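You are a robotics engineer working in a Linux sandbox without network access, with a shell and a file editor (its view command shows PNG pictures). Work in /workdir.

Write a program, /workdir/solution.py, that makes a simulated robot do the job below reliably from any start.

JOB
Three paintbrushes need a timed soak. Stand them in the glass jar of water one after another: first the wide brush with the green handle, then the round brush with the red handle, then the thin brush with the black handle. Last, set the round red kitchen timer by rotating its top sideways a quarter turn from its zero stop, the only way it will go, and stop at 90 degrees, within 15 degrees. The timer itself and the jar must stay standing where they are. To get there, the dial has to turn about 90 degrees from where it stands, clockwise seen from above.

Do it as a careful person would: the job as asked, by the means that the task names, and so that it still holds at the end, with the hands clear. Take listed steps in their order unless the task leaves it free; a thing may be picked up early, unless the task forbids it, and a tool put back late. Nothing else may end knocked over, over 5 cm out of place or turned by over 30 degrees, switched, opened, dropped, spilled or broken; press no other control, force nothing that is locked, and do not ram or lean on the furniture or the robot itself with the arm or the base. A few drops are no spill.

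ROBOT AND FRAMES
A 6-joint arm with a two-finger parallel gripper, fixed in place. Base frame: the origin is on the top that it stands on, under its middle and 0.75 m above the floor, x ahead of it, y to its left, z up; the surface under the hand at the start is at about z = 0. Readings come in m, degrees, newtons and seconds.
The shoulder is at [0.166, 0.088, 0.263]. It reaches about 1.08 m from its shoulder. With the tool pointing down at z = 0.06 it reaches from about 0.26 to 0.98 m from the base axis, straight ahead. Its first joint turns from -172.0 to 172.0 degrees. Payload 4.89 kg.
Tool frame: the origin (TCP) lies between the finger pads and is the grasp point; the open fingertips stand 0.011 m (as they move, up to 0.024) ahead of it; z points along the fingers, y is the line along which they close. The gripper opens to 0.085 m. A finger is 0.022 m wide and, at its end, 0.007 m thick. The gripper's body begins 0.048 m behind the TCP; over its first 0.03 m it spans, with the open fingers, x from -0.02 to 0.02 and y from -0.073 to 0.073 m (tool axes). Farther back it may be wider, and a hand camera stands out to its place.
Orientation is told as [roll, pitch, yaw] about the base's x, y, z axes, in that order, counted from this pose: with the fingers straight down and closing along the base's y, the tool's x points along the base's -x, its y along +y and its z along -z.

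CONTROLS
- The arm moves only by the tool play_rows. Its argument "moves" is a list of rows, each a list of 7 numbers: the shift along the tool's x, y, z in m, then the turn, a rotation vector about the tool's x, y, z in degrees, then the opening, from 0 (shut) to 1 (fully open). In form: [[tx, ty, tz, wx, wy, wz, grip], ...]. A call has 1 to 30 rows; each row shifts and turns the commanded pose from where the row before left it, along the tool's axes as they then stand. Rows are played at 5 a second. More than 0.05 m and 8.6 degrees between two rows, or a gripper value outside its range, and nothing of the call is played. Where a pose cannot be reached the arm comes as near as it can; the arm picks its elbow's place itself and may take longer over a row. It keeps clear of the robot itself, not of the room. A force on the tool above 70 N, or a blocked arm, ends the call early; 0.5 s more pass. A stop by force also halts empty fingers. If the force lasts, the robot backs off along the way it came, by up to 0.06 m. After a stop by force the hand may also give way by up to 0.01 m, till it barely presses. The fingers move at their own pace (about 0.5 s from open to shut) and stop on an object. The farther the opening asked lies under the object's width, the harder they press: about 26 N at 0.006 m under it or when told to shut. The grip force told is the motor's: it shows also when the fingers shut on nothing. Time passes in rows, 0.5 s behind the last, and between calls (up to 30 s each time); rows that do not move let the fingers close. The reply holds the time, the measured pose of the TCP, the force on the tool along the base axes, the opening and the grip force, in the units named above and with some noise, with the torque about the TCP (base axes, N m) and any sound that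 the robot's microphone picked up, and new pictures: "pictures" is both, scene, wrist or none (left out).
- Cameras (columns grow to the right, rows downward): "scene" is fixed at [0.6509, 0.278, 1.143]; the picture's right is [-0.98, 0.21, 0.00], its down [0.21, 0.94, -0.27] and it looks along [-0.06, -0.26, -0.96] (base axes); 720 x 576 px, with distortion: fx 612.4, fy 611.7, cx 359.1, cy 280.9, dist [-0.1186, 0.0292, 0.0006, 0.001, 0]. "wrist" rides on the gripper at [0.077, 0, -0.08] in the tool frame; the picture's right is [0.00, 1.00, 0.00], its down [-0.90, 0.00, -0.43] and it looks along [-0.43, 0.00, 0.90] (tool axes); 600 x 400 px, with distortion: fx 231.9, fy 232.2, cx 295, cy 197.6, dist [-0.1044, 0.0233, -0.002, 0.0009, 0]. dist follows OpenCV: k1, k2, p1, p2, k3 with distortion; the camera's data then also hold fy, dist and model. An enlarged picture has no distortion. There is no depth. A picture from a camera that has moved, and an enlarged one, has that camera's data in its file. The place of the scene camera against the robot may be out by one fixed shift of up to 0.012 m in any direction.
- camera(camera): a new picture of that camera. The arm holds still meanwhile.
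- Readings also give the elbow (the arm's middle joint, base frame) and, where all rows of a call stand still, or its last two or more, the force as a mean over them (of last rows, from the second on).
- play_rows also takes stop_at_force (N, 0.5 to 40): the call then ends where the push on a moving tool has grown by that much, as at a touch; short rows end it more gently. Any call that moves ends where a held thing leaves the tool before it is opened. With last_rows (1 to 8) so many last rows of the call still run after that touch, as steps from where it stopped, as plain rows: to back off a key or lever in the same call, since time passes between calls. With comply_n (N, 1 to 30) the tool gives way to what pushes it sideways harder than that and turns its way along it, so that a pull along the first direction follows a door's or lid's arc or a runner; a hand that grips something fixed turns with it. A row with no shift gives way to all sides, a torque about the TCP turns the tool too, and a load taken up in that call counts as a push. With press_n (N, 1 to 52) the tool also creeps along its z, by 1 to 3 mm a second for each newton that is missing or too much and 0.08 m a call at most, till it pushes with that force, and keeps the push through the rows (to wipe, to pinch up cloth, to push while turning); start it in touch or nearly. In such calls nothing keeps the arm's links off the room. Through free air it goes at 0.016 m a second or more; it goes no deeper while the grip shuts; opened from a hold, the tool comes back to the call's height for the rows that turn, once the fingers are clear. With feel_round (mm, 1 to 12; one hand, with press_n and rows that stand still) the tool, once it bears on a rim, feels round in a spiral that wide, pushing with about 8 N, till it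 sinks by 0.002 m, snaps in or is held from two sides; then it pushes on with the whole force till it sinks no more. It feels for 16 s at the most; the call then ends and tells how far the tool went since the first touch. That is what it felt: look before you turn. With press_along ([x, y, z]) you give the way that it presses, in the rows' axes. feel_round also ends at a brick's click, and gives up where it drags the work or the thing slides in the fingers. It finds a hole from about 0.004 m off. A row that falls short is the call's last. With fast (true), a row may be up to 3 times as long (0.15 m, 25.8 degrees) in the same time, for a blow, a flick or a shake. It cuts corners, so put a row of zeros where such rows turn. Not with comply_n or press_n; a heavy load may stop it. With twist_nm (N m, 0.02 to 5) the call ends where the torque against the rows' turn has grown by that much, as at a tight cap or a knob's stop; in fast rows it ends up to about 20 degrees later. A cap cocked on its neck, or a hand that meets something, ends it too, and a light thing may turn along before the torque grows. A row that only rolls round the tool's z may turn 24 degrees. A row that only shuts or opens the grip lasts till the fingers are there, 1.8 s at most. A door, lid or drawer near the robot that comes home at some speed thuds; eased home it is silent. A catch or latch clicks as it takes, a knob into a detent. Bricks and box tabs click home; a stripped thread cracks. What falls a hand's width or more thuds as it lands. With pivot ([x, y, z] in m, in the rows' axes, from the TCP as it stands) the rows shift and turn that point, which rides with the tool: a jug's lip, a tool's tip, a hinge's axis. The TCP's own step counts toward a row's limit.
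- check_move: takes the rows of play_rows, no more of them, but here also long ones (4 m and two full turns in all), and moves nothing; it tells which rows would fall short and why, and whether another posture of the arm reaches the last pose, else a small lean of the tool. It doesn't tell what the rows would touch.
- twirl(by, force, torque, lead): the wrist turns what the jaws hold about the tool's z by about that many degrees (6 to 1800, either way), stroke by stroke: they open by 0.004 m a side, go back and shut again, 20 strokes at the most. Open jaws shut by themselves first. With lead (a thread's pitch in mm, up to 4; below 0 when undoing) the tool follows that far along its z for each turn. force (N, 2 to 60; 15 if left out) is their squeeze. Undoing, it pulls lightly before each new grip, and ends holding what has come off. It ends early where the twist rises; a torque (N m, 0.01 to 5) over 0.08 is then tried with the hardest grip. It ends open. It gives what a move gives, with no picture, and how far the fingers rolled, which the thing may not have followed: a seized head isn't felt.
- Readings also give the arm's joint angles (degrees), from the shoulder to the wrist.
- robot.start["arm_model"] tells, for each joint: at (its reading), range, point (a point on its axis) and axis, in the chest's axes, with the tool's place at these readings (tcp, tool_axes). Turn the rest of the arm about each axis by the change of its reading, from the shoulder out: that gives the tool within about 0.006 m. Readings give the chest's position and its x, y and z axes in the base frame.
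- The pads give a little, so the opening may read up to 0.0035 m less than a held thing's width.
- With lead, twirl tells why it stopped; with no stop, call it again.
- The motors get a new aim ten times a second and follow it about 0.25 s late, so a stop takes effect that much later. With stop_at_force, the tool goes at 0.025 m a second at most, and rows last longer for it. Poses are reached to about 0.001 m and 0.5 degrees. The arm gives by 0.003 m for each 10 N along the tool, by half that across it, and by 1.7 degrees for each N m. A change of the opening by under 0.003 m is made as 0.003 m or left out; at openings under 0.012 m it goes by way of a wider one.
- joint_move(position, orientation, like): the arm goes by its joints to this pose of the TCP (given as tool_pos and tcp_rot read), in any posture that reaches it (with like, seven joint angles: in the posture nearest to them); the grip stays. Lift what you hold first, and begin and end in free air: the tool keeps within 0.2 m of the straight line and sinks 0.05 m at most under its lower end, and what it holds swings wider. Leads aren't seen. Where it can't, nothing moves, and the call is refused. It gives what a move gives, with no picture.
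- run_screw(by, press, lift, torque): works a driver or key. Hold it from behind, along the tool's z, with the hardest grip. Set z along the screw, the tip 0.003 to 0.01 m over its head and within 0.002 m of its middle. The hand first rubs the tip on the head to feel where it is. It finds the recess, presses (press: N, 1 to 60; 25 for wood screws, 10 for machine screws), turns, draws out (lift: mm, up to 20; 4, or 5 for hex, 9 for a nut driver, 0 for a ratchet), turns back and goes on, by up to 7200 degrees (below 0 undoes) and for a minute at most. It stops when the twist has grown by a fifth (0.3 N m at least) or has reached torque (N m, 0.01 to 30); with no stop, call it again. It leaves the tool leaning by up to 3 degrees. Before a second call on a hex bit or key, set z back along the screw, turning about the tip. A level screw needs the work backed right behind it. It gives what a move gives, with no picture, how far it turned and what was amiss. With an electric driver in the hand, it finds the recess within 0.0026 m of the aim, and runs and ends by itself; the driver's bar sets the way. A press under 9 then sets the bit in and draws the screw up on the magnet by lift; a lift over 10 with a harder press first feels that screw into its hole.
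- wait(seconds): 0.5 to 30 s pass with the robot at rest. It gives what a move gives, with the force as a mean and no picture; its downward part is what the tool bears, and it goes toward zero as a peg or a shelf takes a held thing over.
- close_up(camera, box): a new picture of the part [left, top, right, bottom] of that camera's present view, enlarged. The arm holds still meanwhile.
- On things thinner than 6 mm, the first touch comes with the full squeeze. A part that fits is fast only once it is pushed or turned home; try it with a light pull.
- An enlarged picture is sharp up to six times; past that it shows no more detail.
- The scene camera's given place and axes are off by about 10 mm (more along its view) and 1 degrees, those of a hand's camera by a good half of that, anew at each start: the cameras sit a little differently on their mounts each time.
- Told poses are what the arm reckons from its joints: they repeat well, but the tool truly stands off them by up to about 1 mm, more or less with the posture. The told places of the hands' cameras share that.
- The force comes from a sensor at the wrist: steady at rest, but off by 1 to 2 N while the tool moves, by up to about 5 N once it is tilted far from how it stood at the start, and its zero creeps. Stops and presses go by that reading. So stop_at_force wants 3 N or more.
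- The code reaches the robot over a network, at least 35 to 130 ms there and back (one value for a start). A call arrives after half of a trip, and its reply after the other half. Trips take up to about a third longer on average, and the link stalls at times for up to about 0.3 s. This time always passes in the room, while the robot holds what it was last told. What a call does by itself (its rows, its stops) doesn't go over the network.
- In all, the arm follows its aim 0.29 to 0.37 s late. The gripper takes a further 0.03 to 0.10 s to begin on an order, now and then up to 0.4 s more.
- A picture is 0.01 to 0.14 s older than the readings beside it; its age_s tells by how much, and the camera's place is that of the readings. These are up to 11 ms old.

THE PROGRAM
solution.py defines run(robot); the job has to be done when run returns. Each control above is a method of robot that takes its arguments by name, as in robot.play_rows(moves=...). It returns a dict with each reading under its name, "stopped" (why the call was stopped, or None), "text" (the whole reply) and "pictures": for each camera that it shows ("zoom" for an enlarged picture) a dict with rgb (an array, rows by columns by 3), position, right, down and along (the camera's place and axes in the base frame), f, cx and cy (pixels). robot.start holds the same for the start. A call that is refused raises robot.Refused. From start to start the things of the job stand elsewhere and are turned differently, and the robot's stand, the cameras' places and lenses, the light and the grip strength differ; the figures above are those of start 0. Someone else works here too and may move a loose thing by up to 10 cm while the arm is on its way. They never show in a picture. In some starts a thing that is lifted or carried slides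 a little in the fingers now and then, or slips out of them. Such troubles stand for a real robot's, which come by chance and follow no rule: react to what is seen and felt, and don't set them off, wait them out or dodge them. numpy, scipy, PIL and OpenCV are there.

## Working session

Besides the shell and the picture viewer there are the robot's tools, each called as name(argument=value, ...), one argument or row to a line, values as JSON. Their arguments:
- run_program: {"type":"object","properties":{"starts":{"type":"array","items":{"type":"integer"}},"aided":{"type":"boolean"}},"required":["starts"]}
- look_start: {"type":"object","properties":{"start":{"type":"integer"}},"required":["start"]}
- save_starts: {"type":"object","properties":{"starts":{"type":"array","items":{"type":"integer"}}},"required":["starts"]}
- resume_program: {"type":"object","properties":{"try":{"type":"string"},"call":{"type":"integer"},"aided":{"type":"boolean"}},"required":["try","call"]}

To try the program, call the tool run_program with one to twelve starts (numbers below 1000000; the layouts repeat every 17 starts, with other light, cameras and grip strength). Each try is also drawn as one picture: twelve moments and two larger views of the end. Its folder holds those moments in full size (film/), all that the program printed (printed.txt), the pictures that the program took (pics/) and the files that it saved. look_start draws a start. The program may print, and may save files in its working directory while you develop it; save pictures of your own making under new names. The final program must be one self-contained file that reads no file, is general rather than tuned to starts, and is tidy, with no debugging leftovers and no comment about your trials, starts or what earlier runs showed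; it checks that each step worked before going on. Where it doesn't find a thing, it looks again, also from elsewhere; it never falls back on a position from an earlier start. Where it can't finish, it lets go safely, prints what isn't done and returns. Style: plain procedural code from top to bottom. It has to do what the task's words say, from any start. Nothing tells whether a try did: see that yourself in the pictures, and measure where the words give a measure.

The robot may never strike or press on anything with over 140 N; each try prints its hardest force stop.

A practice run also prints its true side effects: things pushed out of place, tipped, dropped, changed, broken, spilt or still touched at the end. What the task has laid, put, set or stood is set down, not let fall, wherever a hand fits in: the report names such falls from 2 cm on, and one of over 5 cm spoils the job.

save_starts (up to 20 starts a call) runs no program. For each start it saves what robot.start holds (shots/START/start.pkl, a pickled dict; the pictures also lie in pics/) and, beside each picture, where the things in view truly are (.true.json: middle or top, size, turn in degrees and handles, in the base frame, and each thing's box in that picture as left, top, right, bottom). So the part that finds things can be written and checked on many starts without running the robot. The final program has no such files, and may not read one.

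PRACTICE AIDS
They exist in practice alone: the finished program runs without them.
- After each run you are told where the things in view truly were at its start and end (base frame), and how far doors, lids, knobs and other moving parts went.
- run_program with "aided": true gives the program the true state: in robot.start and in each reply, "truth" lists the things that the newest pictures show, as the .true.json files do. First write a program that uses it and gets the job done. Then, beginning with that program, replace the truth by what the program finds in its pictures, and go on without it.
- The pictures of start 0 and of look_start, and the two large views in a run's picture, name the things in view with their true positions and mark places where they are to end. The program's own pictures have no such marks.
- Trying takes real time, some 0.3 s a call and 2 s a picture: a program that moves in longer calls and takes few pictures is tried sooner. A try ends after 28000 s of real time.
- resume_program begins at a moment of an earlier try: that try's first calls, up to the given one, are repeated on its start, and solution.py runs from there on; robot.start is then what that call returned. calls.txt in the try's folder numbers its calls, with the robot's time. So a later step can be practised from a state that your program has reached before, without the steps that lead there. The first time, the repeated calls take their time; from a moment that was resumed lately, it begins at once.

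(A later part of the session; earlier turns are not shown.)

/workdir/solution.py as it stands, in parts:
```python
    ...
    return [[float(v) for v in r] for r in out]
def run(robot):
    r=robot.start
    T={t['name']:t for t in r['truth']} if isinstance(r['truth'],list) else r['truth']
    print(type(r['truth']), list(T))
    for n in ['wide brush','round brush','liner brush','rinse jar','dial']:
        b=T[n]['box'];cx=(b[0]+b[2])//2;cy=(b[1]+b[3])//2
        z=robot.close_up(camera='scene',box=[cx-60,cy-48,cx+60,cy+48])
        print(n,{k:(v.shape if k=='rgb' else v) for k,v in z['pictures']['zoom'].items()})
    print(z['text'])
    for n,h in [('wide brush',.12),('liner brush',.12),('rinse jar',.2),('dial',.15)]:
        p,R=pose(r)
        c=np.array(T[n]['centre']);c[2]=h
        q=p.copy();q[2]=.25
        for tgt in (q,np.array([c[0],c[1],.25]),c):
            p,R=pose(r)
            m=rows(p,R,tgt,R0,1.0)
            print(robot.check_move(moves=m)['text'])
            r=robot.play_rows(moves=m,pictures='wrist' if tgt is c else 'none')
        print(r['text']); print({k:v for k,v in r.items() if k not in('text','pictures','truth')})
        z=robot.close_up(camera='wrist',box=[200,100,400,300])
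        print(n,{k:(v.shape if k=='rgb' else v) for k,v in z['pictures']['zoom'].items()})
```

run_program(
  starts=[0],
  aided=true,
)

```text
start 0: the program crashed; ended at 0 s after 0 calls; force stops 0; side effects: none; picture: runs/002_start0/film.png
truly, at the start (base frame, m): wide brush middle [0.644, 0.054, 0.006], turned -138.0 degrees; rinse jar middle [0.487, 0.074, 0.046], turned -53.0 degrees; round brush middle [0.982, 0.06, 0.004], turned 161.0 degrees; liner brush middle [0.562, -0.095, 0.002], turned -138.0 degrees; dial middle [0.29, -0.001, 0.048], turned to 0.0 degrees (shut 0.0, open 355.0); wheel head middle [0.42, -0.235, 0.039], turned to -0.0 degrees (shut 0.0, open 360.0); gesso pump middle [0.735, -0.359, 0.173], slid to -0.0 (shut 0.0, open 0.013); black-tipped pen cap middle [0.448, -0.356, 0.005], turned -6.0 degrees; black-tipped pen middle [0.503, -0.359, 0.005], turned -5.0 degrees; sponge middle [0.37, -0.41, 0.016]; practice canvas board middle [0.605, -0.235, 0.002], turned -176.0 degrees; white paint pot lid middle [0.52, -0.475, 0.029], turned -180.0 degrees; yellow paint pot lid middle [0.445, -0.495, 0.029], turned -180.0 degrees; stirring stick middle [0.58, -0.408, 0.003], turned 3.0 degrees; white paint pot middle [0.52, -0.475, 0.016], turned -180.0 degrees; yellow paint pot middle [0.445, -0.495, 0.016], turned -180.0 degrees
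truly, at the end (base frame, m): wide brush middle [0.644, 0.054, 0.006], turned -138.0 degrees; rinse jar middle [0.487, 0.074, 0.046], turned -53.0 degrees; round brush middle [0.982, 0.06, 0.004], turned 161.0 degrees; liner brush middle [0.562, -0.095, 0.002], turned -138.0 degrees; dial middle [0.29, -0.001, 0.048], turned to 0.0 degrees (shut 0.0, open 355.0); wheel head middle [0.42, -0.235, 0.039], turned to -0.0 degrees (shut 0.0, open 360.0); gesso pump middle [0.735, -0.359, 0.173], slid to -0.0 (shut 0.0, open 0.013); black-tipped pen cap middle [0.448, -0.356, 0.005], turned -6.0 degrees; black-tipped pen middle [0.503, -0.359, 0.005], turned -5.0 degrees; sponge middle [0.37, -0.41, 0.016]; practice canvas board middle [0.605, -0.235, 0.002], turned -176.0 degrees; white paint pot lid middle [0.52, -0.475, 0.029], turned -180.0 degrees; yellow paint pot lid middle [0.445, -0.495, 0.029], turned -180.0 degrees; stirring stick middle [0.58, -0.408, 0.003], turned 3.0 degrees; white paint pot middle [0.52, -0.475, 0.016], turned -180.0 degrees; yellow paint pot middle [0.445, -0.495, 0.016], turned -180.0 degrees
truly, parts that move: dial turns from 0 (shut) to 355 (open) degrees: 0 at the start, 0 to 0 on the way, 0 at the end; wheel head turns from 0 (shut) to 360 (open) degrees: -0 at the start, -0 to -0 on the way, -0 at the end; gesso pump slides from 0 (shut) to 13 (open) mm: -0 at the start, -0 to -0 on the way, -0 at the end
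<class 'list'> ['wide brush', 'rinse jar', 'round brush', 'liner brush', 'dial', 'wheel head', 'gesso pump', 'black-tipped pen cap', 'black-tipped pen', 'sponge', 'practice canvas board', 'white paint pot lid', 'yellow paint pot lid', 'stirring stick', 'white paint pot', 'yellow paint pot']
Traceback (most recent call last):
  File "solution.py", line 18, in run
    b=T[n]['box'];cx=(b[0]+b[2])//2;cy=(b[1]+b[3])//2
      ~~~~^^^^^^^
KeyError: 'box'
```

```bash
cd /workdir; python3 - <<'EOF'
s=open('solution.py').read()
s=s.replace("b=T[n]['box'];cx=(b[0]+b[2])//2;cy=(b[1]+b[3])//2","cx,cy=[int(v) for v in proj(r['pictures']['scene'],T[n]['centre'])]")
s=s.replace("def run(robot):","""def proj(c,P):
    Rm=np.array([c['right'],c['down'],c['along']]);q=Rm@(np.array(P)-c['position'])
    K=np.array([[c['f'],0,c['cx']],[0,c.get('fy',c['f']),c['cy']],[0,0,1]])
    return cv2.projectPoints(q[None],np.zeros(3),np.zeros(3),K,np.array(c.get('dist',np.zeros(5)),float))[0].ravel()
def run(robot):""")
s=s.replace("print(type(r['truth']), list(T))","print(T['wide brush'],T['dial'])")
open('solution.py','w').write(s)
EOF
```

```text
(no output)
```

run_program(
  starts=[0],
  aided=true,
)

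```text
start 0: the program ran to its end; ended at 19 s after 33 calls; force stops 0; side effects: none; picture: runs/003_start0/film.png
truly, at the start (base frame, m): wide brush middle [0.644, 0.054, 0.006], turned -138.0 degrees; rinse jar middle [0.487, 0.074, 0.046], turned -53.0 degrees; round brush middle [0.982, 0.06, 0.004], turned 161.0 degrees; liner brush middle [0.562, -0.095, 0.002], turned -138.0 degrees; dial middle [0.29, -0.001, 0.048], turned to 0.0 degrees (shut 0.0, open 355.0); wheel head middle [0.42, -0.235, 0.039], turned to -0.0 degrees (shut 0.0, open 360.0); gesso pump middle [0.735, -0.359, 0.173], slid to -0.0 (shut 0.0, open 0.013); black-tipped pen cap middle [0.448, -0.356, 0.005], turned -6.0 degrees; black-tipped pen middle [0.503, -0.359, 0.005], turned -5.0 degrees; sponge middle [0.37, -0.41, 0.016]; practice canvas board middle [0.605, -0.235, 0.002], turned -176.0 degrees; white paint pot lid middle [0.52, -0.475, 0.029], turned -180.0 degrees; yellow paint pot lid middle [0.445, -0.495, 0.029], turned -180.0 degrees; stirring stick middle [0.58, -0.408, 0.003], turned 3.0 degrees; white paint pot middle [0.52, -0.475, 0.016], turned -180.0 degrees; yellow paint pot middle [0.445, -0.495, 0.016], turned -180.0 degrees
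truly, at the end (base frame, m): wide brush middle [0.644, 0.054, 0.006], turned -138.0 degrees; rinse jar middle [0.487, 0.074, 0.046], turned -53.0 degrees; round brush middle [0.982, 0.06, 0.004], turned 161.0 degrees; liner brush middle [0.562, -0.095, 0.002], turned -138.0 degrees; dial middle [0.29, -0.001, 0.048], turned to 0.0 degrees (shut 0.0, open 355.0); kitchen timer middle [0.29, -0.001, 0.017], turned -160.0 degrees; half-done ring painting middle [0.215, -0.19, 0.002], turned 174.0 degrees; wheel head middle [0.42, -0.235, 0.039], turned to -0.0 degrees (shut 0.0, open 360.0); banding wheel middle [0.42, -0.235, 0.015], turned -180.0 degrees; spoilt index card middle [0.096, -0.25, 0.001], its own corners [[0.06, -0.185, 0.0], [0.056, -0.312, 0.0], [0.132, -0.315, 0.0], [0.136, -0.188, 0.001]], 100% lying open; black-tipped pen cap middle [0.448, -0.356, 0.005], turned -6.0 degrees; practice canvas board middle [0.605, -0.235, 0.002], turned -176.0 degrees; sponge middle [0.37, -0.41, 0.016]; black-tipped pen middle [0.503, -0.359, 0.005], turned -5.0 degrees
truly, parts that move: dial turns from 0 (shut) to 355 (open) degrees: 0 at the start, 0 to 0 on the way, 0 at the end; wheel head turns from 0 (shut) to 360 (open) degrees: -0 at the start, -0 to -0 on the way, -0 at the end; gesso pump slides from 0 (shut) to 13 (open) mm: -0 at the start, -0 to -0 on the way, -0 at the end
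 191.9, 'age_s': 0.028, 'rgb': (396, 600, 3)}
every row is in reach
every row is in reach
every row is in reach
clock: 14.5
tool_pos: [0.4871, 0.0744, 0.2006]
tcp_rot: [0.2, 0.1, 0.0]
contact_force: [-0.2, 0.1, 0.4]
moment: [-0.01, -0.02, 0.0]
finger_gap: 0.0853
finger_force: 0.2
joint angles: [-8.2, 0.9, 0.0, 127.8, 128.6, 89.9, -8.2]
elbow: [0.0669, 0.006, 0.688]
joints allow a turn about the tool's z of: [180.0, -160.0]
chest position: [-0.0001, -0.0, 0.263]
chest axes: [[1.0, 0.0, 0.0], [0.0, 1.0, 0.0], [0.0, 0.0, 1.0]]
{'stopped': None, 'clock': 14.5, 'tool_pos': [0.4871, 0.0744, 0.2006], 'tcp_rot': [0.2, 0.1, 0.0], 'contact_force': [-0.2, 0.1, 0.4], 'moment': [-0.01, -0.02, 0.0], 'finger_gap': 0.0853, 'finger_force': 0.2, 'joint angles': [-8.2, 0.9, 0.0, 127.8, 128.6, 89.9, -8.2], 'elbow': [0.0669, 0.006, 0.688], "joints allow a turn about the tool's z of": [180.0, -160.0], 'chest position': [-0.0001, -0.0, 0.263], 'chest axes': [[1.0, 0.0, 0.0], [0.0, 1.0, 0.0], [0.0, 0.0, 1.0]]}
rinse jar {'position': array([0.4096, 0.0737, 0.28  ]), 'right': array([-2.0e-04,  1.0e+00,  2.9e-03]), 'down': array([ 0.9035, -0.0011,  0.4286]), 'along': array([ 0.4286,  0.0026, -0.9035]), 'f': 441.4, 'cx': 289.9, 'cy': 191.9, 'age_s': 0.049, 'rgb': (396, 600, 3)}
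every row is in reach
every row is in reach
every row is in reach
clock: 18.8
tool_pos: [0.29, -0.0019, 0.1506]
tcp_rot: [-0.1, 0.2, 0.0]
contact_force: [-0.1, 0.5, 0.1]
moment: [-0.07, -0.01, 0.01]
finger_gap: 0.0853
finger_force: 0.0
joint angles: [-35.9, -33.1, 0.0, 158.4, 125.2, 90.2, -35.9]
elbow: [-0.124, 0.142, 0.6189]
joints allow a turn about the tool's z of: [210.0, -140.0]
chest position: [-0.0001, -0.0, 0.263]
chest axes: [[1.0, 0.0, 0.0], [0.0, 1.0, 0.0], [0.0, 0.0, 1.0]]
{'stopped': None, 'clock': 18.8, 'tool_pos': [0.29, -0.0019, 0.1506], 'tcp_rot': [-0.1, 0.2, 0.0], 'contact_force': [-0.1, 0.5, 0.1], 'moment': [-0.07, -0.01, 0.01], 'finger_gap': 0.0853, 'finger_force': 0.0, 'joint angles': [-35.9, -33.1, 0.0, 158.4, 125.2, 90.2, -35.9], 'elbow': [-0.124, 0.142, 0.6189], "joints allow a turn about the tool's z of": [210.0, -140.0], 'chest position': [-0.0001, -0.0, 0.263], 'chest axes': [[1.0, 0.0, 0.0], [0.0, 1.0, 0.0], [0.0, 0.0, 1.0]]}
dial {'position': array([ 0.2128, -0.0018,  0.2296]), 'right': array([-0.0013,  1.    , -0.0027]), 'down': array([0.9042, 0.0023, 0.4271]), 'along': array([ 0.4272, -0.0019, -0.9042]), 'f': 441.4, 'cx': 289.9, 'cy': 191.9, 'age_s': 0.038, 'rgb': (396, 600, 3)}
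```

```bash
cd /workdir; ls runs/003_start0 runs/003_start0/pics | tr '\n' ' '; head -c 1500 runs/003_start0/printed.txt; head -12 runs/003_start0/calls.txt | cut -c1-200; cat > sheet.py <<'EOF'
import sys,cv2,numpy as np
def sheet(files,out,cols=3,w=600):
    ims=[]
    for f in files:
        im=cv2.imread(f) if isinstance(f,str) else f
        h=int(im.shape[0]*w/im.shape[1]); im=cv2.resize(im,(w,h),interpolation=cv2.INTER_AREA if im.shape[1]>w else cv2.INTER_CUBIC)
        if isinstance(f,str): cv2.putText(im,f.split('/')[-1][:-4],(4,16),0,.5,(0,255,255),1)
        ims.append(im)
    H=max(i.shape[0] for i in ims)
    ims=[np.pad(i,((0,H-i.shape[0]),(0,0),(0,0))) for i in ims]
    while len(ims)%cols: ims.append(ims[0]*0)
    cv2.imwrite(out,np.vstack([np.hstack(ims[i:i+cols]) for i in range(0,len(ims),cols)]))
if __name__=='__main__':
    sheet(sys.argv[4:],sys.argv[1],int(sys.argv[2]),int(sys.argv[3]))
EOF
python3 sheet.py tmp/a.png 4 500 $(ls runs/003_start0/pics/*.png | grep -v 000_)
```

```text
runs/003_start0: calls.txt film film.png pics printed.txt solution.py  runs/003_start0/pics: 000_scene.json 000_scene.png 000_wrist.json 000_wrist.png 001_zoom.json 001_zoom.png 002_zoom.json 002_zoom.png 003_zoom.json 003_zoom.png 004_zoom.json 004_zoom.png 005_zoom.json 005_zoom.png 011_wrist.json 011_wrist.png 013_zoom.json 013_zoom.png 019_wrist.json 019_wrist.png 020_zoom.json 020_zoom.png 027_wrist.json 027_wrist.png 028_zoom.json 028_zoom.png 035_wrist.json 035_wrist.png 036_zoom.json 036_zoom.png {'name': 'wide brush', 'centre': [0.644, 0.054, 0.006], 'size': [0.185, 0.012, 0.012], 'yaw': -138.0, 'tilt': 2, 'foot_top_z': [-0.003, 0.014]} {'name': 'dial', 'centre': [0.29, -0.001, 0.048], 'moves': 'turns', 'axis': [0.0, 0.0, -1.0], 'pivot': [0.29, -0.001, 0.039],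 'now': 0.0, 'shut_open': [0.0, 355.0]}
wide brush {'position': array([0.6509, 0.278 , 1.143 ]), 'right': array([-0.9766,  0.2149,  0.    ]), 'down': array([ 0.2071,  0.9413, -0.2666]), 'along': array([-0.0573, -0.2604, -0.9638]), 'f': 3658.1, 'cx': 493.2, 'cy': 6.2, 'age_s': 0.041, 'rgb': (579, 720, 3)}
round brush {'position': array([0.6509, 0.278 , 1.143 ]), 'right': array([-0.9766,  0.2149,  0.    ]), 'down': array([ 0.2071,  0.9413, -0.2666]), 'along': array([-0.0573, -0.2604, -0.9638]), 'f': 3488.3, 'cx': 1506.2, 'cy': -224.5, 'age_s': 0.045, 'rgb': (579, 720, 3)}
liner brush {'position': array([0.6509, 0.278 , 1.143 ]), 'right': array([-0.9766,  0.2149,  0.    ]), 'down': array([ 0.2071,  0.9413, -0.2666]), 'along': array([-0.0573, -0.2604, -0.9638]), 'f': 3660.8, 'cx': 342.6, 'cy': 493.0, 'age_s': 0.038, 'rgb': (579, 720, 3)}
rinse jar {'position': array([0.6509, 0.278 , 1.143 ]), 'right': array([-0.9766,  0.2149,  0.    ]), 'down': array([ 0.2071,  0.9413, -0.2666]), 'along': array([-0.0573, -0.2604, -0.9638]), 'f': 3652.7, 'cx': -17.6, 'cy': 72.3, 'age_s': 0.041, 'rgb': (579, 720, 3)}
dial {'position': array([0.6509, 0.278 , 1.143 ]), 'right': array([-0.9766,  0.2149,  0.    ]), 'down': array([ 0.2071,1 0.1 s close_up
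2 0.1 s close_up
3 0.2 s close_up
4 0.3 s close_up
5 0.3 s close_up
6 0.4 s check_move
7 1.9 s play_rows
8 1.9 s check_move
9 4.6 s play_rows
10 4.6 s check_move
11 5.9 s play_rows
12 6.0 s close_up
```

View /workdir/tmp/a.png

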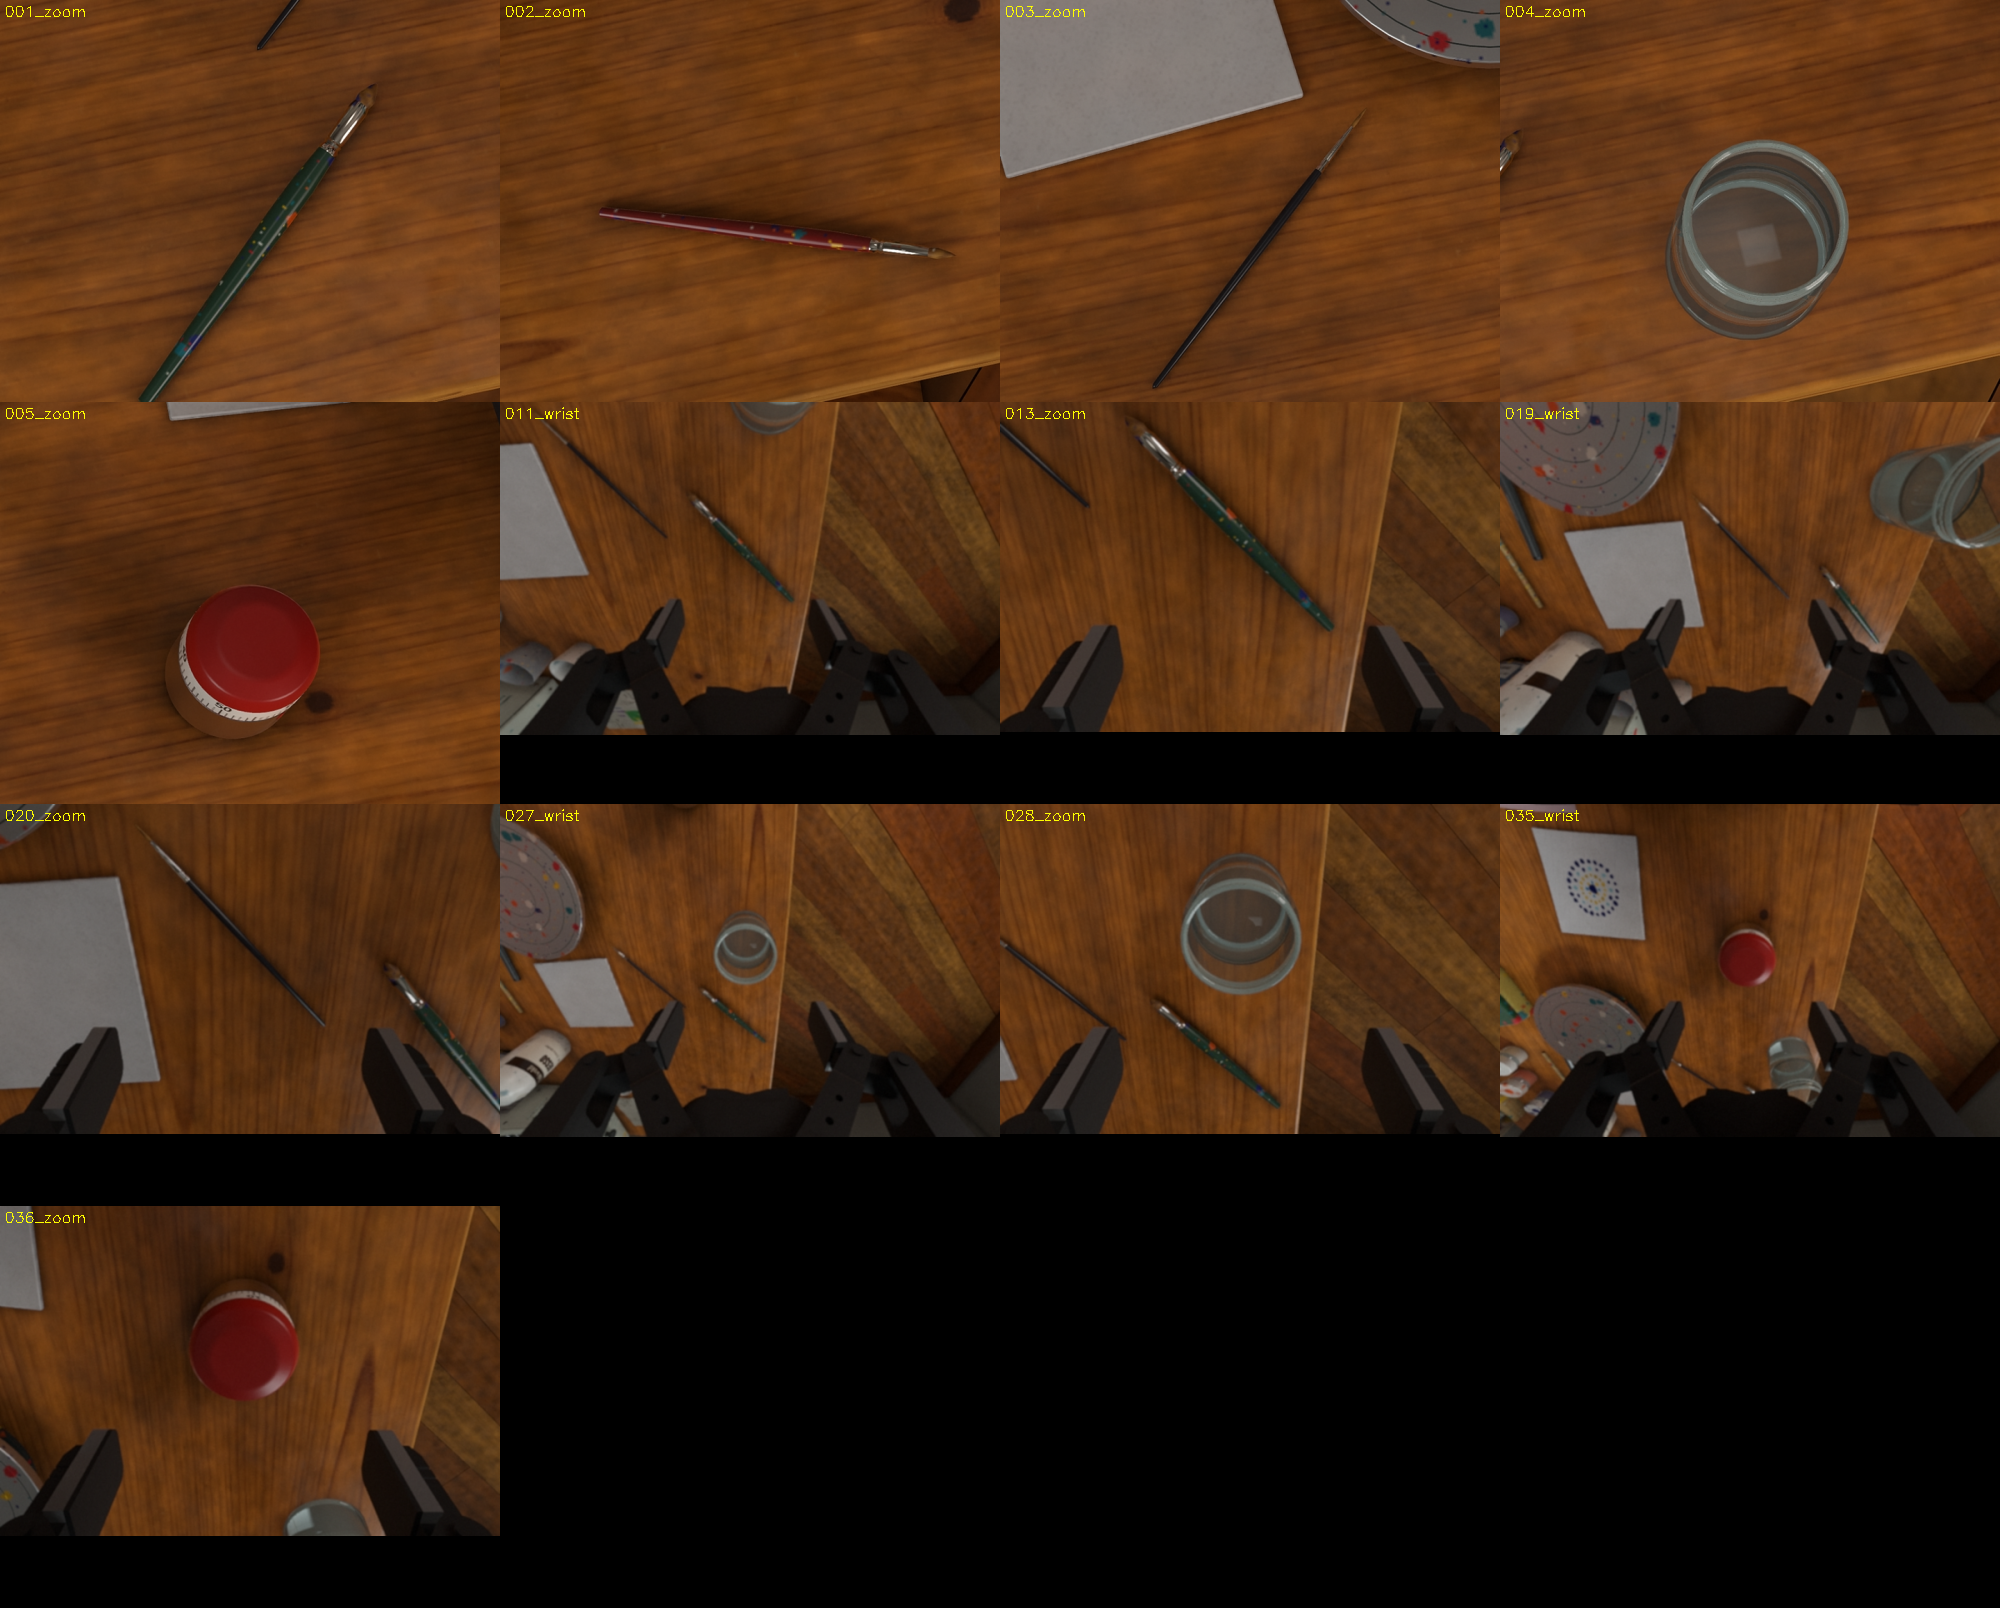

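View /workdir/runs/003_start0/film.png

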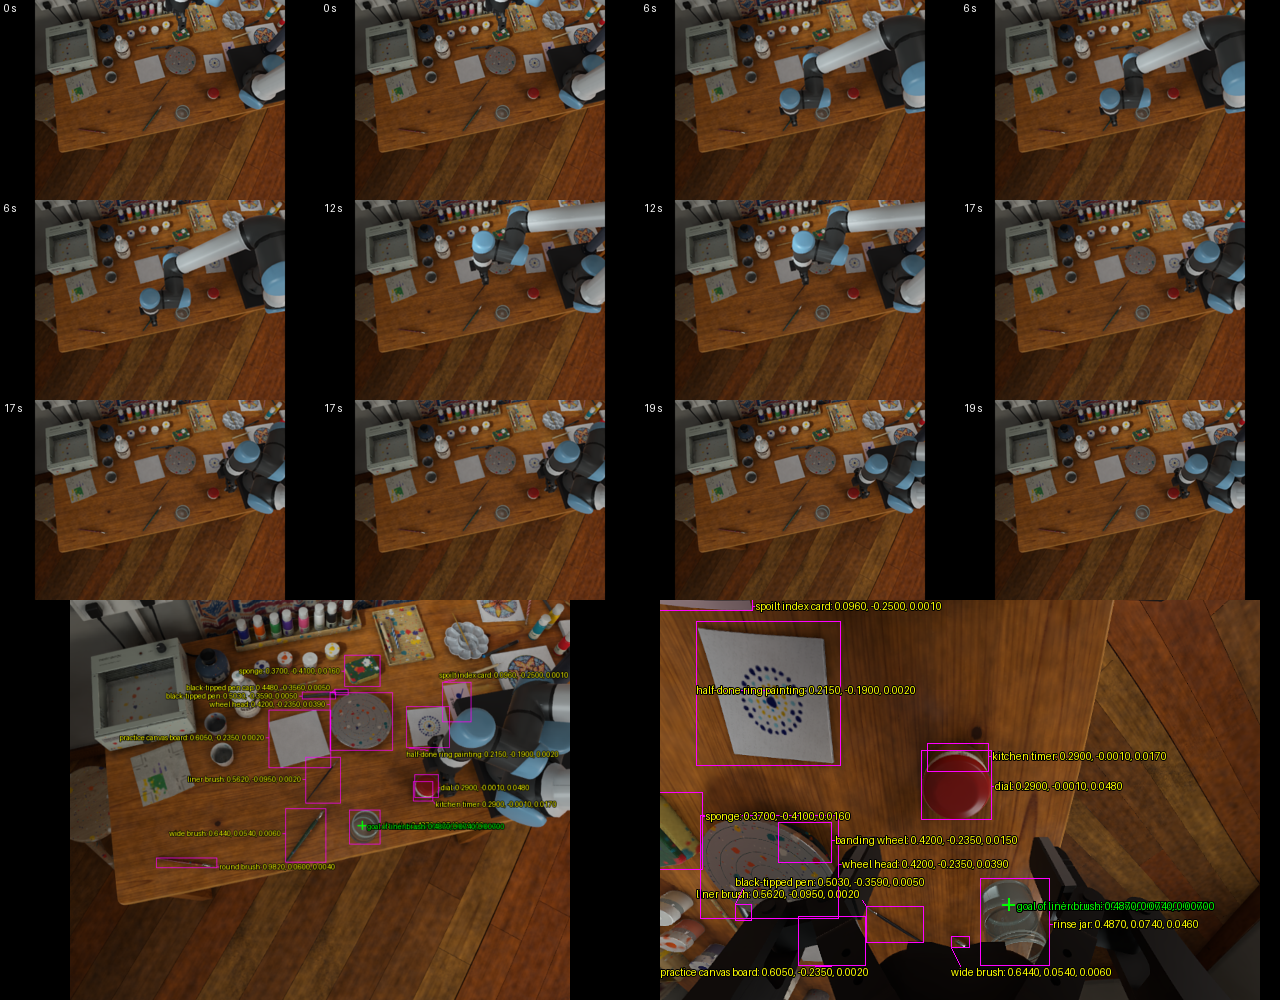

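```bash
cd /workdir; ls runs/003_start0/film; python3 -c "
import json,pickle,numpy as np
seen={}
for s in range(17):
    for c in ('scene','wrist'):
        for t in json.load(open(f'shots/{s}/pics/000_{c}.true.json'))['things']:
            seen.setdefault(t['name'],(s,t.get('size'),t['centre'],t.get('foot_top_z')))
for k,v in seen.items(): print(k,v)
for s in (1,5,9):
    d=pickle.load(open(f'shots/{s}/start.pkl','rb'));print(d['arm_model']['at'],d['arm_model']['range'],d['arm_model']['point'][0],d['pictures']['wrist']['cx'],d['pictures']['wrist']['dist'], d['pictures']['wrist']['position']-np.array(d['tool_pos']))
"
```

```text
00_0s.png
01_0s.png
02_6s.png
03_6s.png
04_6s.png
05_12s.png
06_12s.png
07_17s.png
08_17s.png
09_17s.png
10_19s.png
11_19s.png
wide brush (0, [0.185, 0.012, 0.012], [0.644, 0.054, 0.006], [-0.003, 0.014])
rinse jar (0, [0.076, 0.076, 0.092], [0.487, 0.074, 0.046], [0.0, 0.092])
round brush (0, [0.175, 0.009, 0.009], [0.982, 0.06, 0.004], [-0.002, 0.011])
liner brush (0, [0.175, 0.005, 0.005], [0.562, -0.095, 0.002], [-0.001, 0.006])
dial (0, None, [0.29, -0.001, 0.048], None)
wheel head (0, None, [0.42, -0.235, 0.039], None)
gesso pump (0, None, [0.735, -0.359, 0.173], None)
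black-tipped pen cap (0, [0.011, 0.014, 0.038], [0.448, -0.356, 0.005], [0.0, 0.011])
black-tipped pen (0, [0.01, 0.011, 0.134], [0.503, -0.359, 0.005], [0.0, 0.01])
sponge (0, None, [0.37, -0.41, 0.016], None)
practice canvas board (0, [0.15, 0.15, 0.004], [0.605, -0.235, 0.002], [0.0, 0.004])
white paint pot lid (0, [0.046, 0.046, 0.01], [0.52, -0.475, 0.029], [0.024, 0.034])
yellow paint pot lid (0, [0.046, 0.046, 0.01], [0.445, -0.495, 0.029], [0.024, 0.034])
stirring stick (0, [0.14, 0.006, 0.006], [0.58, -0.408, 0.003], [0.0, 0.006])
white paint pot (0, [0.042, 0.042, 0.032], [0.52, -0.475, 0.016], [0.0, 0.032])
yellow paint pot (0, [0.042, 0.042, 0.032], [0.445, -0.495, 0.016], [0.0, 0.032])
kitchen timer (1, [0.062, 0.062, 0.034], [0.239, -0.372, 0.017], [0.0, 0.035])
gesso bottle (5, [0.078, 0.078, 0.14], [0.735, -0.37, 0.07], [0.0, 0.14])
orange paint pot lid (5, [0.046, 0.046, 0.01], [0.595, -0.495, 0.029], [0.024, 0.034])
half-done ring painting (6, [0.12, 0.12, 0.004], [0.215, -0.19, 0.002], [0.0, 0.004])
blue paint pot lid (7, [0.046, 0.046, 0.01], [0.57, -0.48, 0.029], [0.024, 0.034])
blue paint pot (7, [0.042, 0.042, 0.032], [0.57, -0.48, 0.016], [0.0, 0.032])
mixer cup (7, None, [0.72, -0.52, 0.082], None)
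orange paint flip lid (7, None, [0.554, -0.606, 0.099], None)
green paint flip lid (7, None, [0.503, -0.603, 0.099], None)
gesso cup (10, [0.064, 0.061, 0.042], [0.431, -0.672, 0.021], [0.0, 0.042])
mixing cup (10, [0.064, 0.061, 0.042], [0.364, -0.746, 0.021], [0.0, 0.042])
purple paint flip lid (15, None, [0.737, 0.049, 0.099], None)
green paint bottle cap (15, [0.028, 0.028, 0.019], [0.707, 0.075, 0.087], [0.077, 0.096])
blue paint flip lid (15, None, [0.635, 0.147, 0.099], None)
black paint flip lid (16, None, [-0.127, -0.725, 0.099], None)
brown paint flip lid (16, None, [-0.165, -0.691, 0.099], None)
white paint flip lid (16, None, [-0.102, -0.755, 0.099], None)
black paint bottle cap (16, [0.028, 0.028, 0.019], [-0.127, -0.725, 0.087], [0.077, 0.096])
brown paint bottle cap (16, [0.028, 0.028, 0.019], [-0.165, -0.692, 0.087], [0.077, 0.096])
white paint bottle cap (16, [0.028, 0.028, 0.019], [-0.102, -0.755, 0.087], [0.077, 0.096])
pink paint flip lid (16, None, [-0.063, -0.789, 0.099], None)
[-82.9, -10.51, 0.0, 109.01, 98.39, 90.03, -82.92] [[-170.0, 170.0], [-95.0, 112.0], [0.0, 0.0], [2.0, 164.0], [-66.0, 273.0], [-170.0, 170.0], [-175.0, 175.0]] [0.06, 0.0, 0.0] 295.0 [-0.1044  0.0233 -0.002   0.0009  0.    ] [-0.0763 -0.0002  0.0793]
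[-44.03, 5.53, 0.0, 97.24, 102.78, 90.0, -44.04] [[-170.0, 170.0], [-95.0, 112.0], [0.0, 0.0], [2.0, 164.0], [-66.0, 273.0], [-170.0, 170.0], [-175.0, 175.0]] [0.06, 0.0, 0.0] 295.0 [-0.1044  0.0233 -0.002   0.0009  0.    ] [-7.65e-02 -1.00e-04  7.93e-02]
[-66.05, -11.76, 0.0, 108.58, 96.86, 90.05, -66.12] [[-170.0, 170.0], [-95.0, 112.0], [0.0, 0.0], [2.0, 164.0], [-66.0, 273.0], [-170.0, 170.0], [-175.0, 175.0]] [0.06, 0.0, 0.0] 295.0 [-0.1044  0.0233 -0.002   0.0009  0.    ] [-7.68e-02  1.00e-04  7.91e-02]
```

```bash
cd /workdir; cat > util.py <<'EOF'
import pickle,json,cv2,numpy as np
def load(s):
    return pickle.load(open(f'shots/{s}/start.pkl','rb'))
def truth(s):
    T={}
    for c in('wrist','scene'):
        for t in json.load(open(f'shots/{s}/pics/000_{c}.true.json'))['things']: T[t['name']]=t
    return T
def loadpic(f):
    c=json.load(open(f[:-4]+'.json'))
    for k in('position','right','down','along','dist'):
        if k in c:c[k]=np.array(c[k],float)
    c['rgb']=cv2.imread(f)[:,:,::-1].copy();return c
def proj(c,P):
    P=np.asarray(P,float);q=(P-c['position'])@np.array([c['right'],c['down'],c['along']]).T
    x,y=q[...,0]/q[...,2],q[...,1]/q[...,2]
    k1,k2,p1,p2,k3=c.get('dist',np.zeros(5));r=x*x+y*y;s=1+k1*r+k2*r*r+k3*r**3
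    return np.stack([c['f']*(x*s+2*p1*x*y+p2*(r+2*x*x))+c['cx'],c.get('fy',c['f'])*(y*s+p1*(r+2*y*y)+2*p2*x*y)+c['cy']],-1)
def ortho(c,x0,x1,y0,y1,res,z=0):
    X,Y=np.meshgrid(np.arange(x0,x1,res),np.arange(y1,y0,-res))
    uv=proj(c,np.stack([X,Y,0*X+z],-1)).astype(np.float32)
    return cv2.remap(c['rgb'],uv[...,0],uv[...,1],cv2.INTER_LINEAR)
EOF
python3 -c "
from util import *
from sheet import sheet
ims=[]
for s in (3,4,5,10,12,13,15,16):
    c=load(s)['pictures']['scene']
    im=ortho(c,-.3,.4,-.4,.3,.0014,0.1)[:,:,::-1]
    im=(255*(im/255.)**.6).astype(np.uint8).copy()
    for v in np.arange(-.3,.41,.1):
        u=int((v+.3)/.0014);cv2.line(im,(u,0),(u,499),(0,255,255) if abs(v)<.01 else (0,120,120),1)
        u=int((.3-(v-.1))/.0014);cv2.line(im,(0,u),(499,u),(0,255,255) if abs(v-.1)<.01 else (0,120,120),1)
    ims.append(im)
sheet(ims,'tmp/a.png',4,480)
"
```

```text
(no output)
```

View /workdir/tmp/a.png

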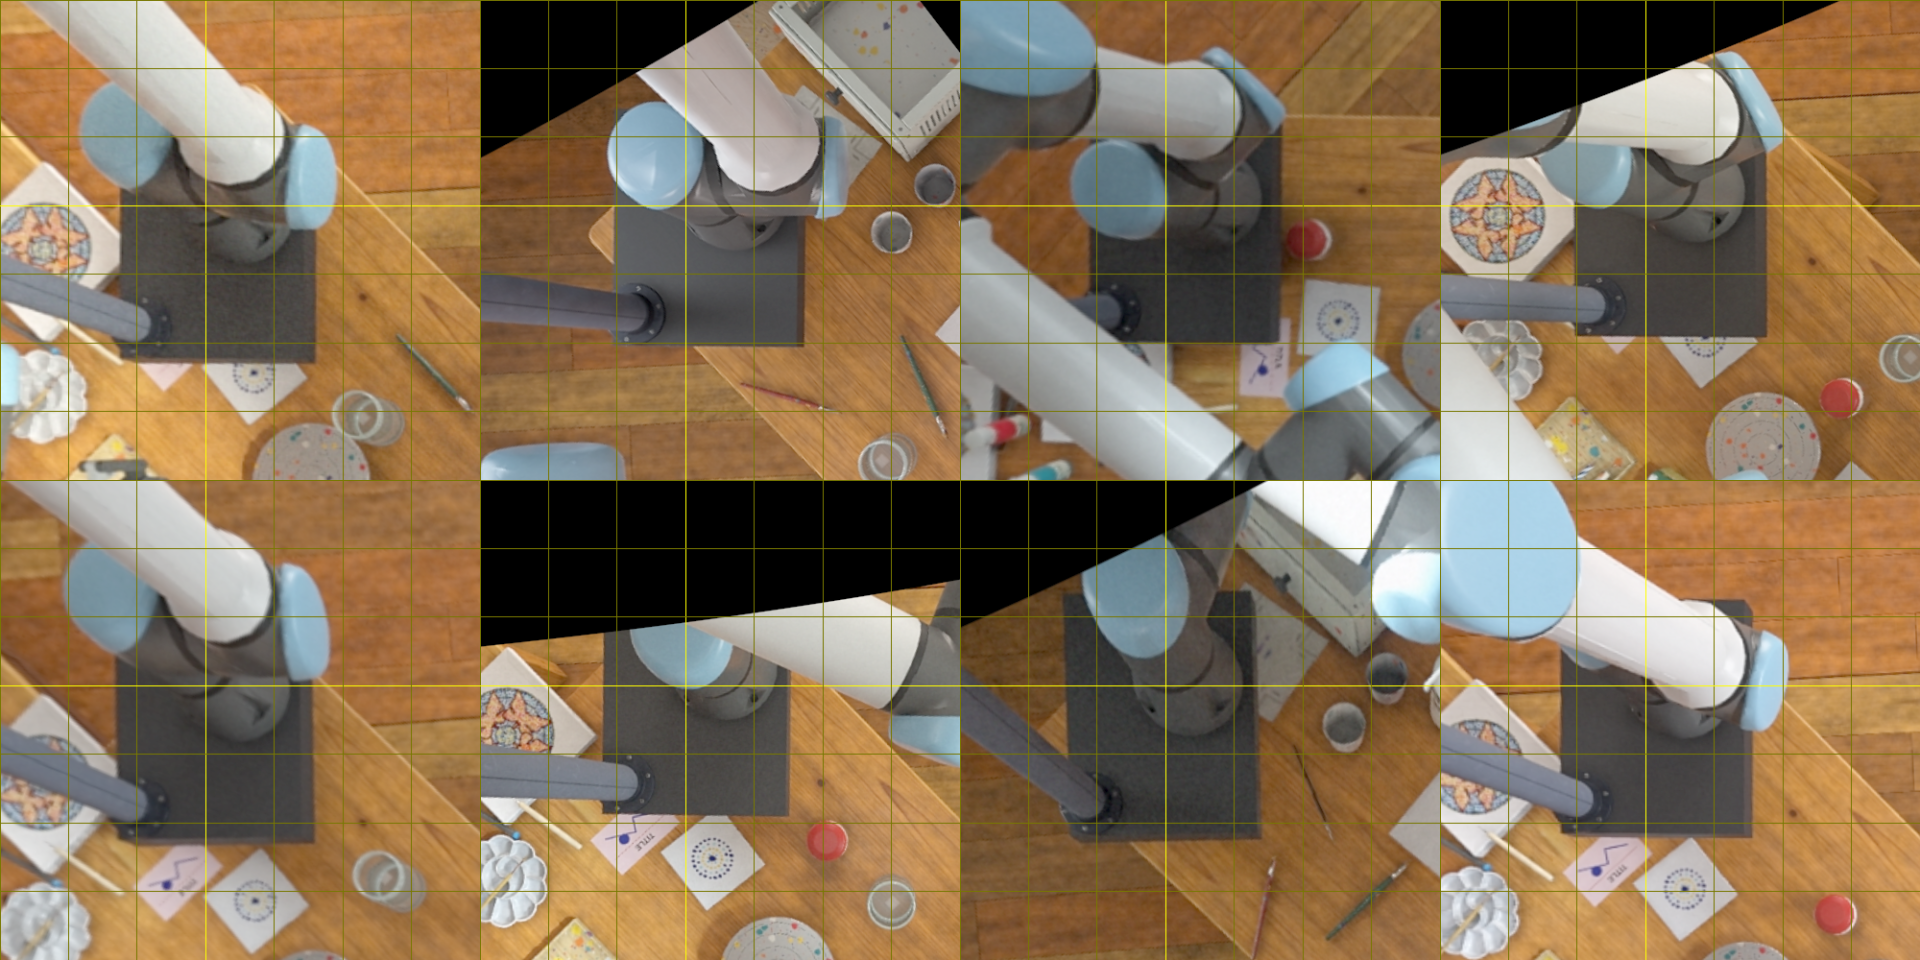

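```bash
cd /workdir; cat > solution.py <<'EOF'
import numpy as np, cv2
from scipy.spatial.transform import Rotation as Rot
R0=np.diag([-1.,1,-1])
def pose(r):
    return np.array(r['tool_pos']), Rot.from_euler('xyz',r['tcp_rot'],degrees=True).as_matrix()@R0
def rows(p0,Ra,p1,Rb,g,st=0.045):
    rv=Rot.from_matrix(Ra.T@Rb).as_rotvec()
    n=int(max(1,np.ceil(np.linalg.norm(p1-p0)/st),np.ceil(np.degrees(np.linalg.norm(rv))/8)))
    out=[];R=Ra
    for i in range(n):
        out.append([*(R.T@(p1-p0)/n),*np.degrees(rv/n),g]); R=R@Rot.from_rotvec(rv/n).as_matrix()
    return [[float(v) for v in r] for r in out]
def proj(c,P):
    Rm=np.array([c['right'],c['down'],c['along']]);q=Rm@(np.array(P)-c['position'])
    K=np.array([[c['f'],0,c['cx']],[0,c.get('fy',c['f']),c['cy']],[0,0,1]])
    return cv2.projectPoints(q[None],np.zeros(3),np.zeros(3),K,np.array(c.get('dist',np.zeros(5)),float))[0].ravel()
def run(robot):
    r=robot.start
    T={t['name']:t for t in r['truth']}
    log=open('log.txt','w')
    def show(tag,r):
        print(tag,r['clock'],r['tool_pos'],r['tcp_rot'],r['contact_force'],r['moment'],r['finger_gap'],r['finger_force'],r['stopped'],[(t['name'],t['centre'],t.get('now'),t.get('yaw')) for t in r.get('truth',[]) if t['name'] in('dial','kitchen timer')],[k for k in r if 'sound' in k],file=log)
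    def go(tgt,g,R1=R0,st=.045,**k):
        nonlocal r
        p,R=pose(r); r=robot.play_rows(moves=rows(p,R,np.array(tgt),R1,g,st),**k); show('go %s'%np.round(tgt,4),r)
    go([.55,0,.25],1); r=robot.wait(seconds=1);show('wait',r)
    r=robot.play_rows(moves=[[0,0,0,0,0,0,1]]);show('zero',r)
    z=robot.close_up(camera='scene',box=[int(v) for v in np.r_[proj(robot.start['pictures']['scene'],[.5,0,.32])-[100,80],proj(robot.start['pictures']['scene'],[.5,0,.32])+[100,80]]])
    c=T['rinse jar']['centre']; d=np.array(T['dial']['centre'])
    spot=[.7,-.2]
    go([.7,-.2,.25],0.25);go([.7,-.2,.05],0.25)
    for g in (0.,.12,.25,.5,.85,1):
        go([.7,-.2,.035],g);r=robot.play_rows(moves=[[0,0,0,0,0,0,g]])
        go([.7,-.2,.0],g,st=.003,stop_at_force=4)
        r=robot.wait(seconds=.5);show('wait',r)
        go([.7,-.2,.035],g)
    go([.7,-.2,.25],1)
    go([d[0],d[1],.25],1)
    go([d[0]+.08,d[1],.10],1);robot.close_up(camera='wrist',box=[200,0,400,134])
    go([d[0],d[1],.10],1);robot.close_up(camera='wrist',box=[200,100,400,234])
    go([d[0],d[1],.058],1,st=.01,pictures='wrist')
    r=robot.play_rows(moves=[[0,0,0,0,0,0,.6]],pictures='wrist');show('shut',r)
    for i in range(3):
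        r=robot.play_rows(moves=[[0,0,0,0,0,6,.6]]*5,pictures='wrist');show('turn',r)
    print(r['text'],file=log)
    r=robot.play_rows(moves=[[0,0,0,0,0,0,1]],pictures='wrist');show('open',r)
    p,R=pose(r)
    go([d[0],d[1],.12],1,R,pictures='wrist')
    r=robot.wait(seconds=30);print(r['text'],file=log);show('w',robot.camera(camera='wrist')|{k:r[k] for k in r if k not in('truth',)})
EOF
```

```text
(no output)
```

run_program(
  starts=[7],
  aided=true,
)

```text
start 7: the program ran to its end; ended at 91 s after 51 calls; force stops 0; side effects: none; picture: runs/004_start7/film.png
truly, at the start (base frame, m): wide brush middle [0.908, 0.01, 0.006], turned 138.0 degrees; rinse jar middle [0.392, -0.069, 0.046], turned 150.0 degrees; round brush middle [0.717, -0.141, 0.004], turned -6.0 degrees; liner brush middle [0.669, -0.051, 0.002], turned -2.0 degrees; dial middle [0.501, 0.029, 0.048], turned to 0.0 degrees (shut 0.0, open 355.0); gesso pump middle [0.635, -0.359, 0.173], slid to -0.0 (shut 0.0, open 0.013); gesso bottle middle [0.635, -0.37, 0.07], turned -180.0 degrees; blue paint pot lid middle [0.57, -0.48, 0.029], turned -180.0 degrees; stirring stick middle [0.48, -0.408, 0.003], turned 3.0 degrees; orange paint pot lid middle [0.495, -0.495, 0.029], turned -180.0 degrees; practice canvas board middle [0.505, -0.235, 0.002], turned -176.0 degrees; blue paint pot middle [0.57, -0.48, 0.016], turned -180.0 degrees; mixer cup middle [0.72, -0.52, 0.082], slid to -0.0 (shut 0.0, open 0.004); orange paint flip lid middle [0.554, -0.606, 0.099], turned to -0.0 degrees (shut 0.0, open 150.0); green paint flip lid middle [0.503, -0.603, 0.099], turned to -0.0 degrees (shut 0.0, open 150.0); black-tipped pen middle [0.403, -0.359, 0.005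], turned -5.0 degrees
truly, at the end (base frame, m): wide brush middle [0.908, 0.01, 0.006], turned 138.0 degrees; rinse jar middle [0.392, -0.069, 0.046], turned 150.0 degrees; round brush middle [0.717, -0.141, 0.004], turned -6.0 degrees; liner brush middle [0.669, -0.051, 0.002], turned -2.0 degrees; dial middle [0.501, 0.028, 0.048], turned to 33.5 degrees (shut 0.0, open 355.0); kitchen timer middle [0.501, 0.028, 0.017], turned 77.0 degrees; practice canvas board middle [0.505, -0.235, 0.002], turned -176.0 degrees; wheel head middle [0.32, -0.235, 0.039], turned to -0.0 degrees (shut 0.0, open 360.0); banding wheel middle [0.32, -0.235, 0.015], turned -180.0 degrees; gesso cup middle [0.735, -0.229, 0.021], turned 164.0 degrees; gesso pump middle [0.635, -0.359, 0.173], slid to -0.0 (shut 0.0, open 0.013); black-tipped pen middle [0.403, -0.359, 0.005], turned -5.0 degrees; gesso bottle middle [0.635, -0.37, 0.07], turned -180.0 degrees; black-tipped pen cap middle [0.348, -0.356, 0.005], turned -6.0 degrees; mixing cup middle [0.735, -0.32, 0.021], turned -180.0 degrees
truly, parts that move: dial turns from 0 (shut) to 355 (open) degrees: 0 at the start, 0 to 36.8 on the way, 33.5 at the end; gesso pump slides from 0 (shut) to 13 (open) mm: -0 at the start, -0 to -0 on the way, -0 at the end; mixer cup slides from 0 (shut) to 4 (open) mm: -0 at the start, -0 to -0 on the way, -0 at the end; orange paint flip lid turns from 0 (shut) to 150 (open) degrees: -0 at the start, -0 to -0 on the way, -0 at the end; green paint flip lid turns from 0 (shut) to 150 (open) degrees: -0 at the start, -0 to -0 on the way, -0 at the end; wheel head turns from 0 (shut) to 360 (open) degrees: -0 at the start, -0 to -0 on the way, -0 at the end; mixer power button slides from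 0 (shut) to 2 (open) mm: -0 at the start, -0 to -0 on the way, -0 at the end; dryer drawer slides from 0 (shut) to 205 (open) mm: -0 at the start, -0 to -0 on the way, -0 at the end
```

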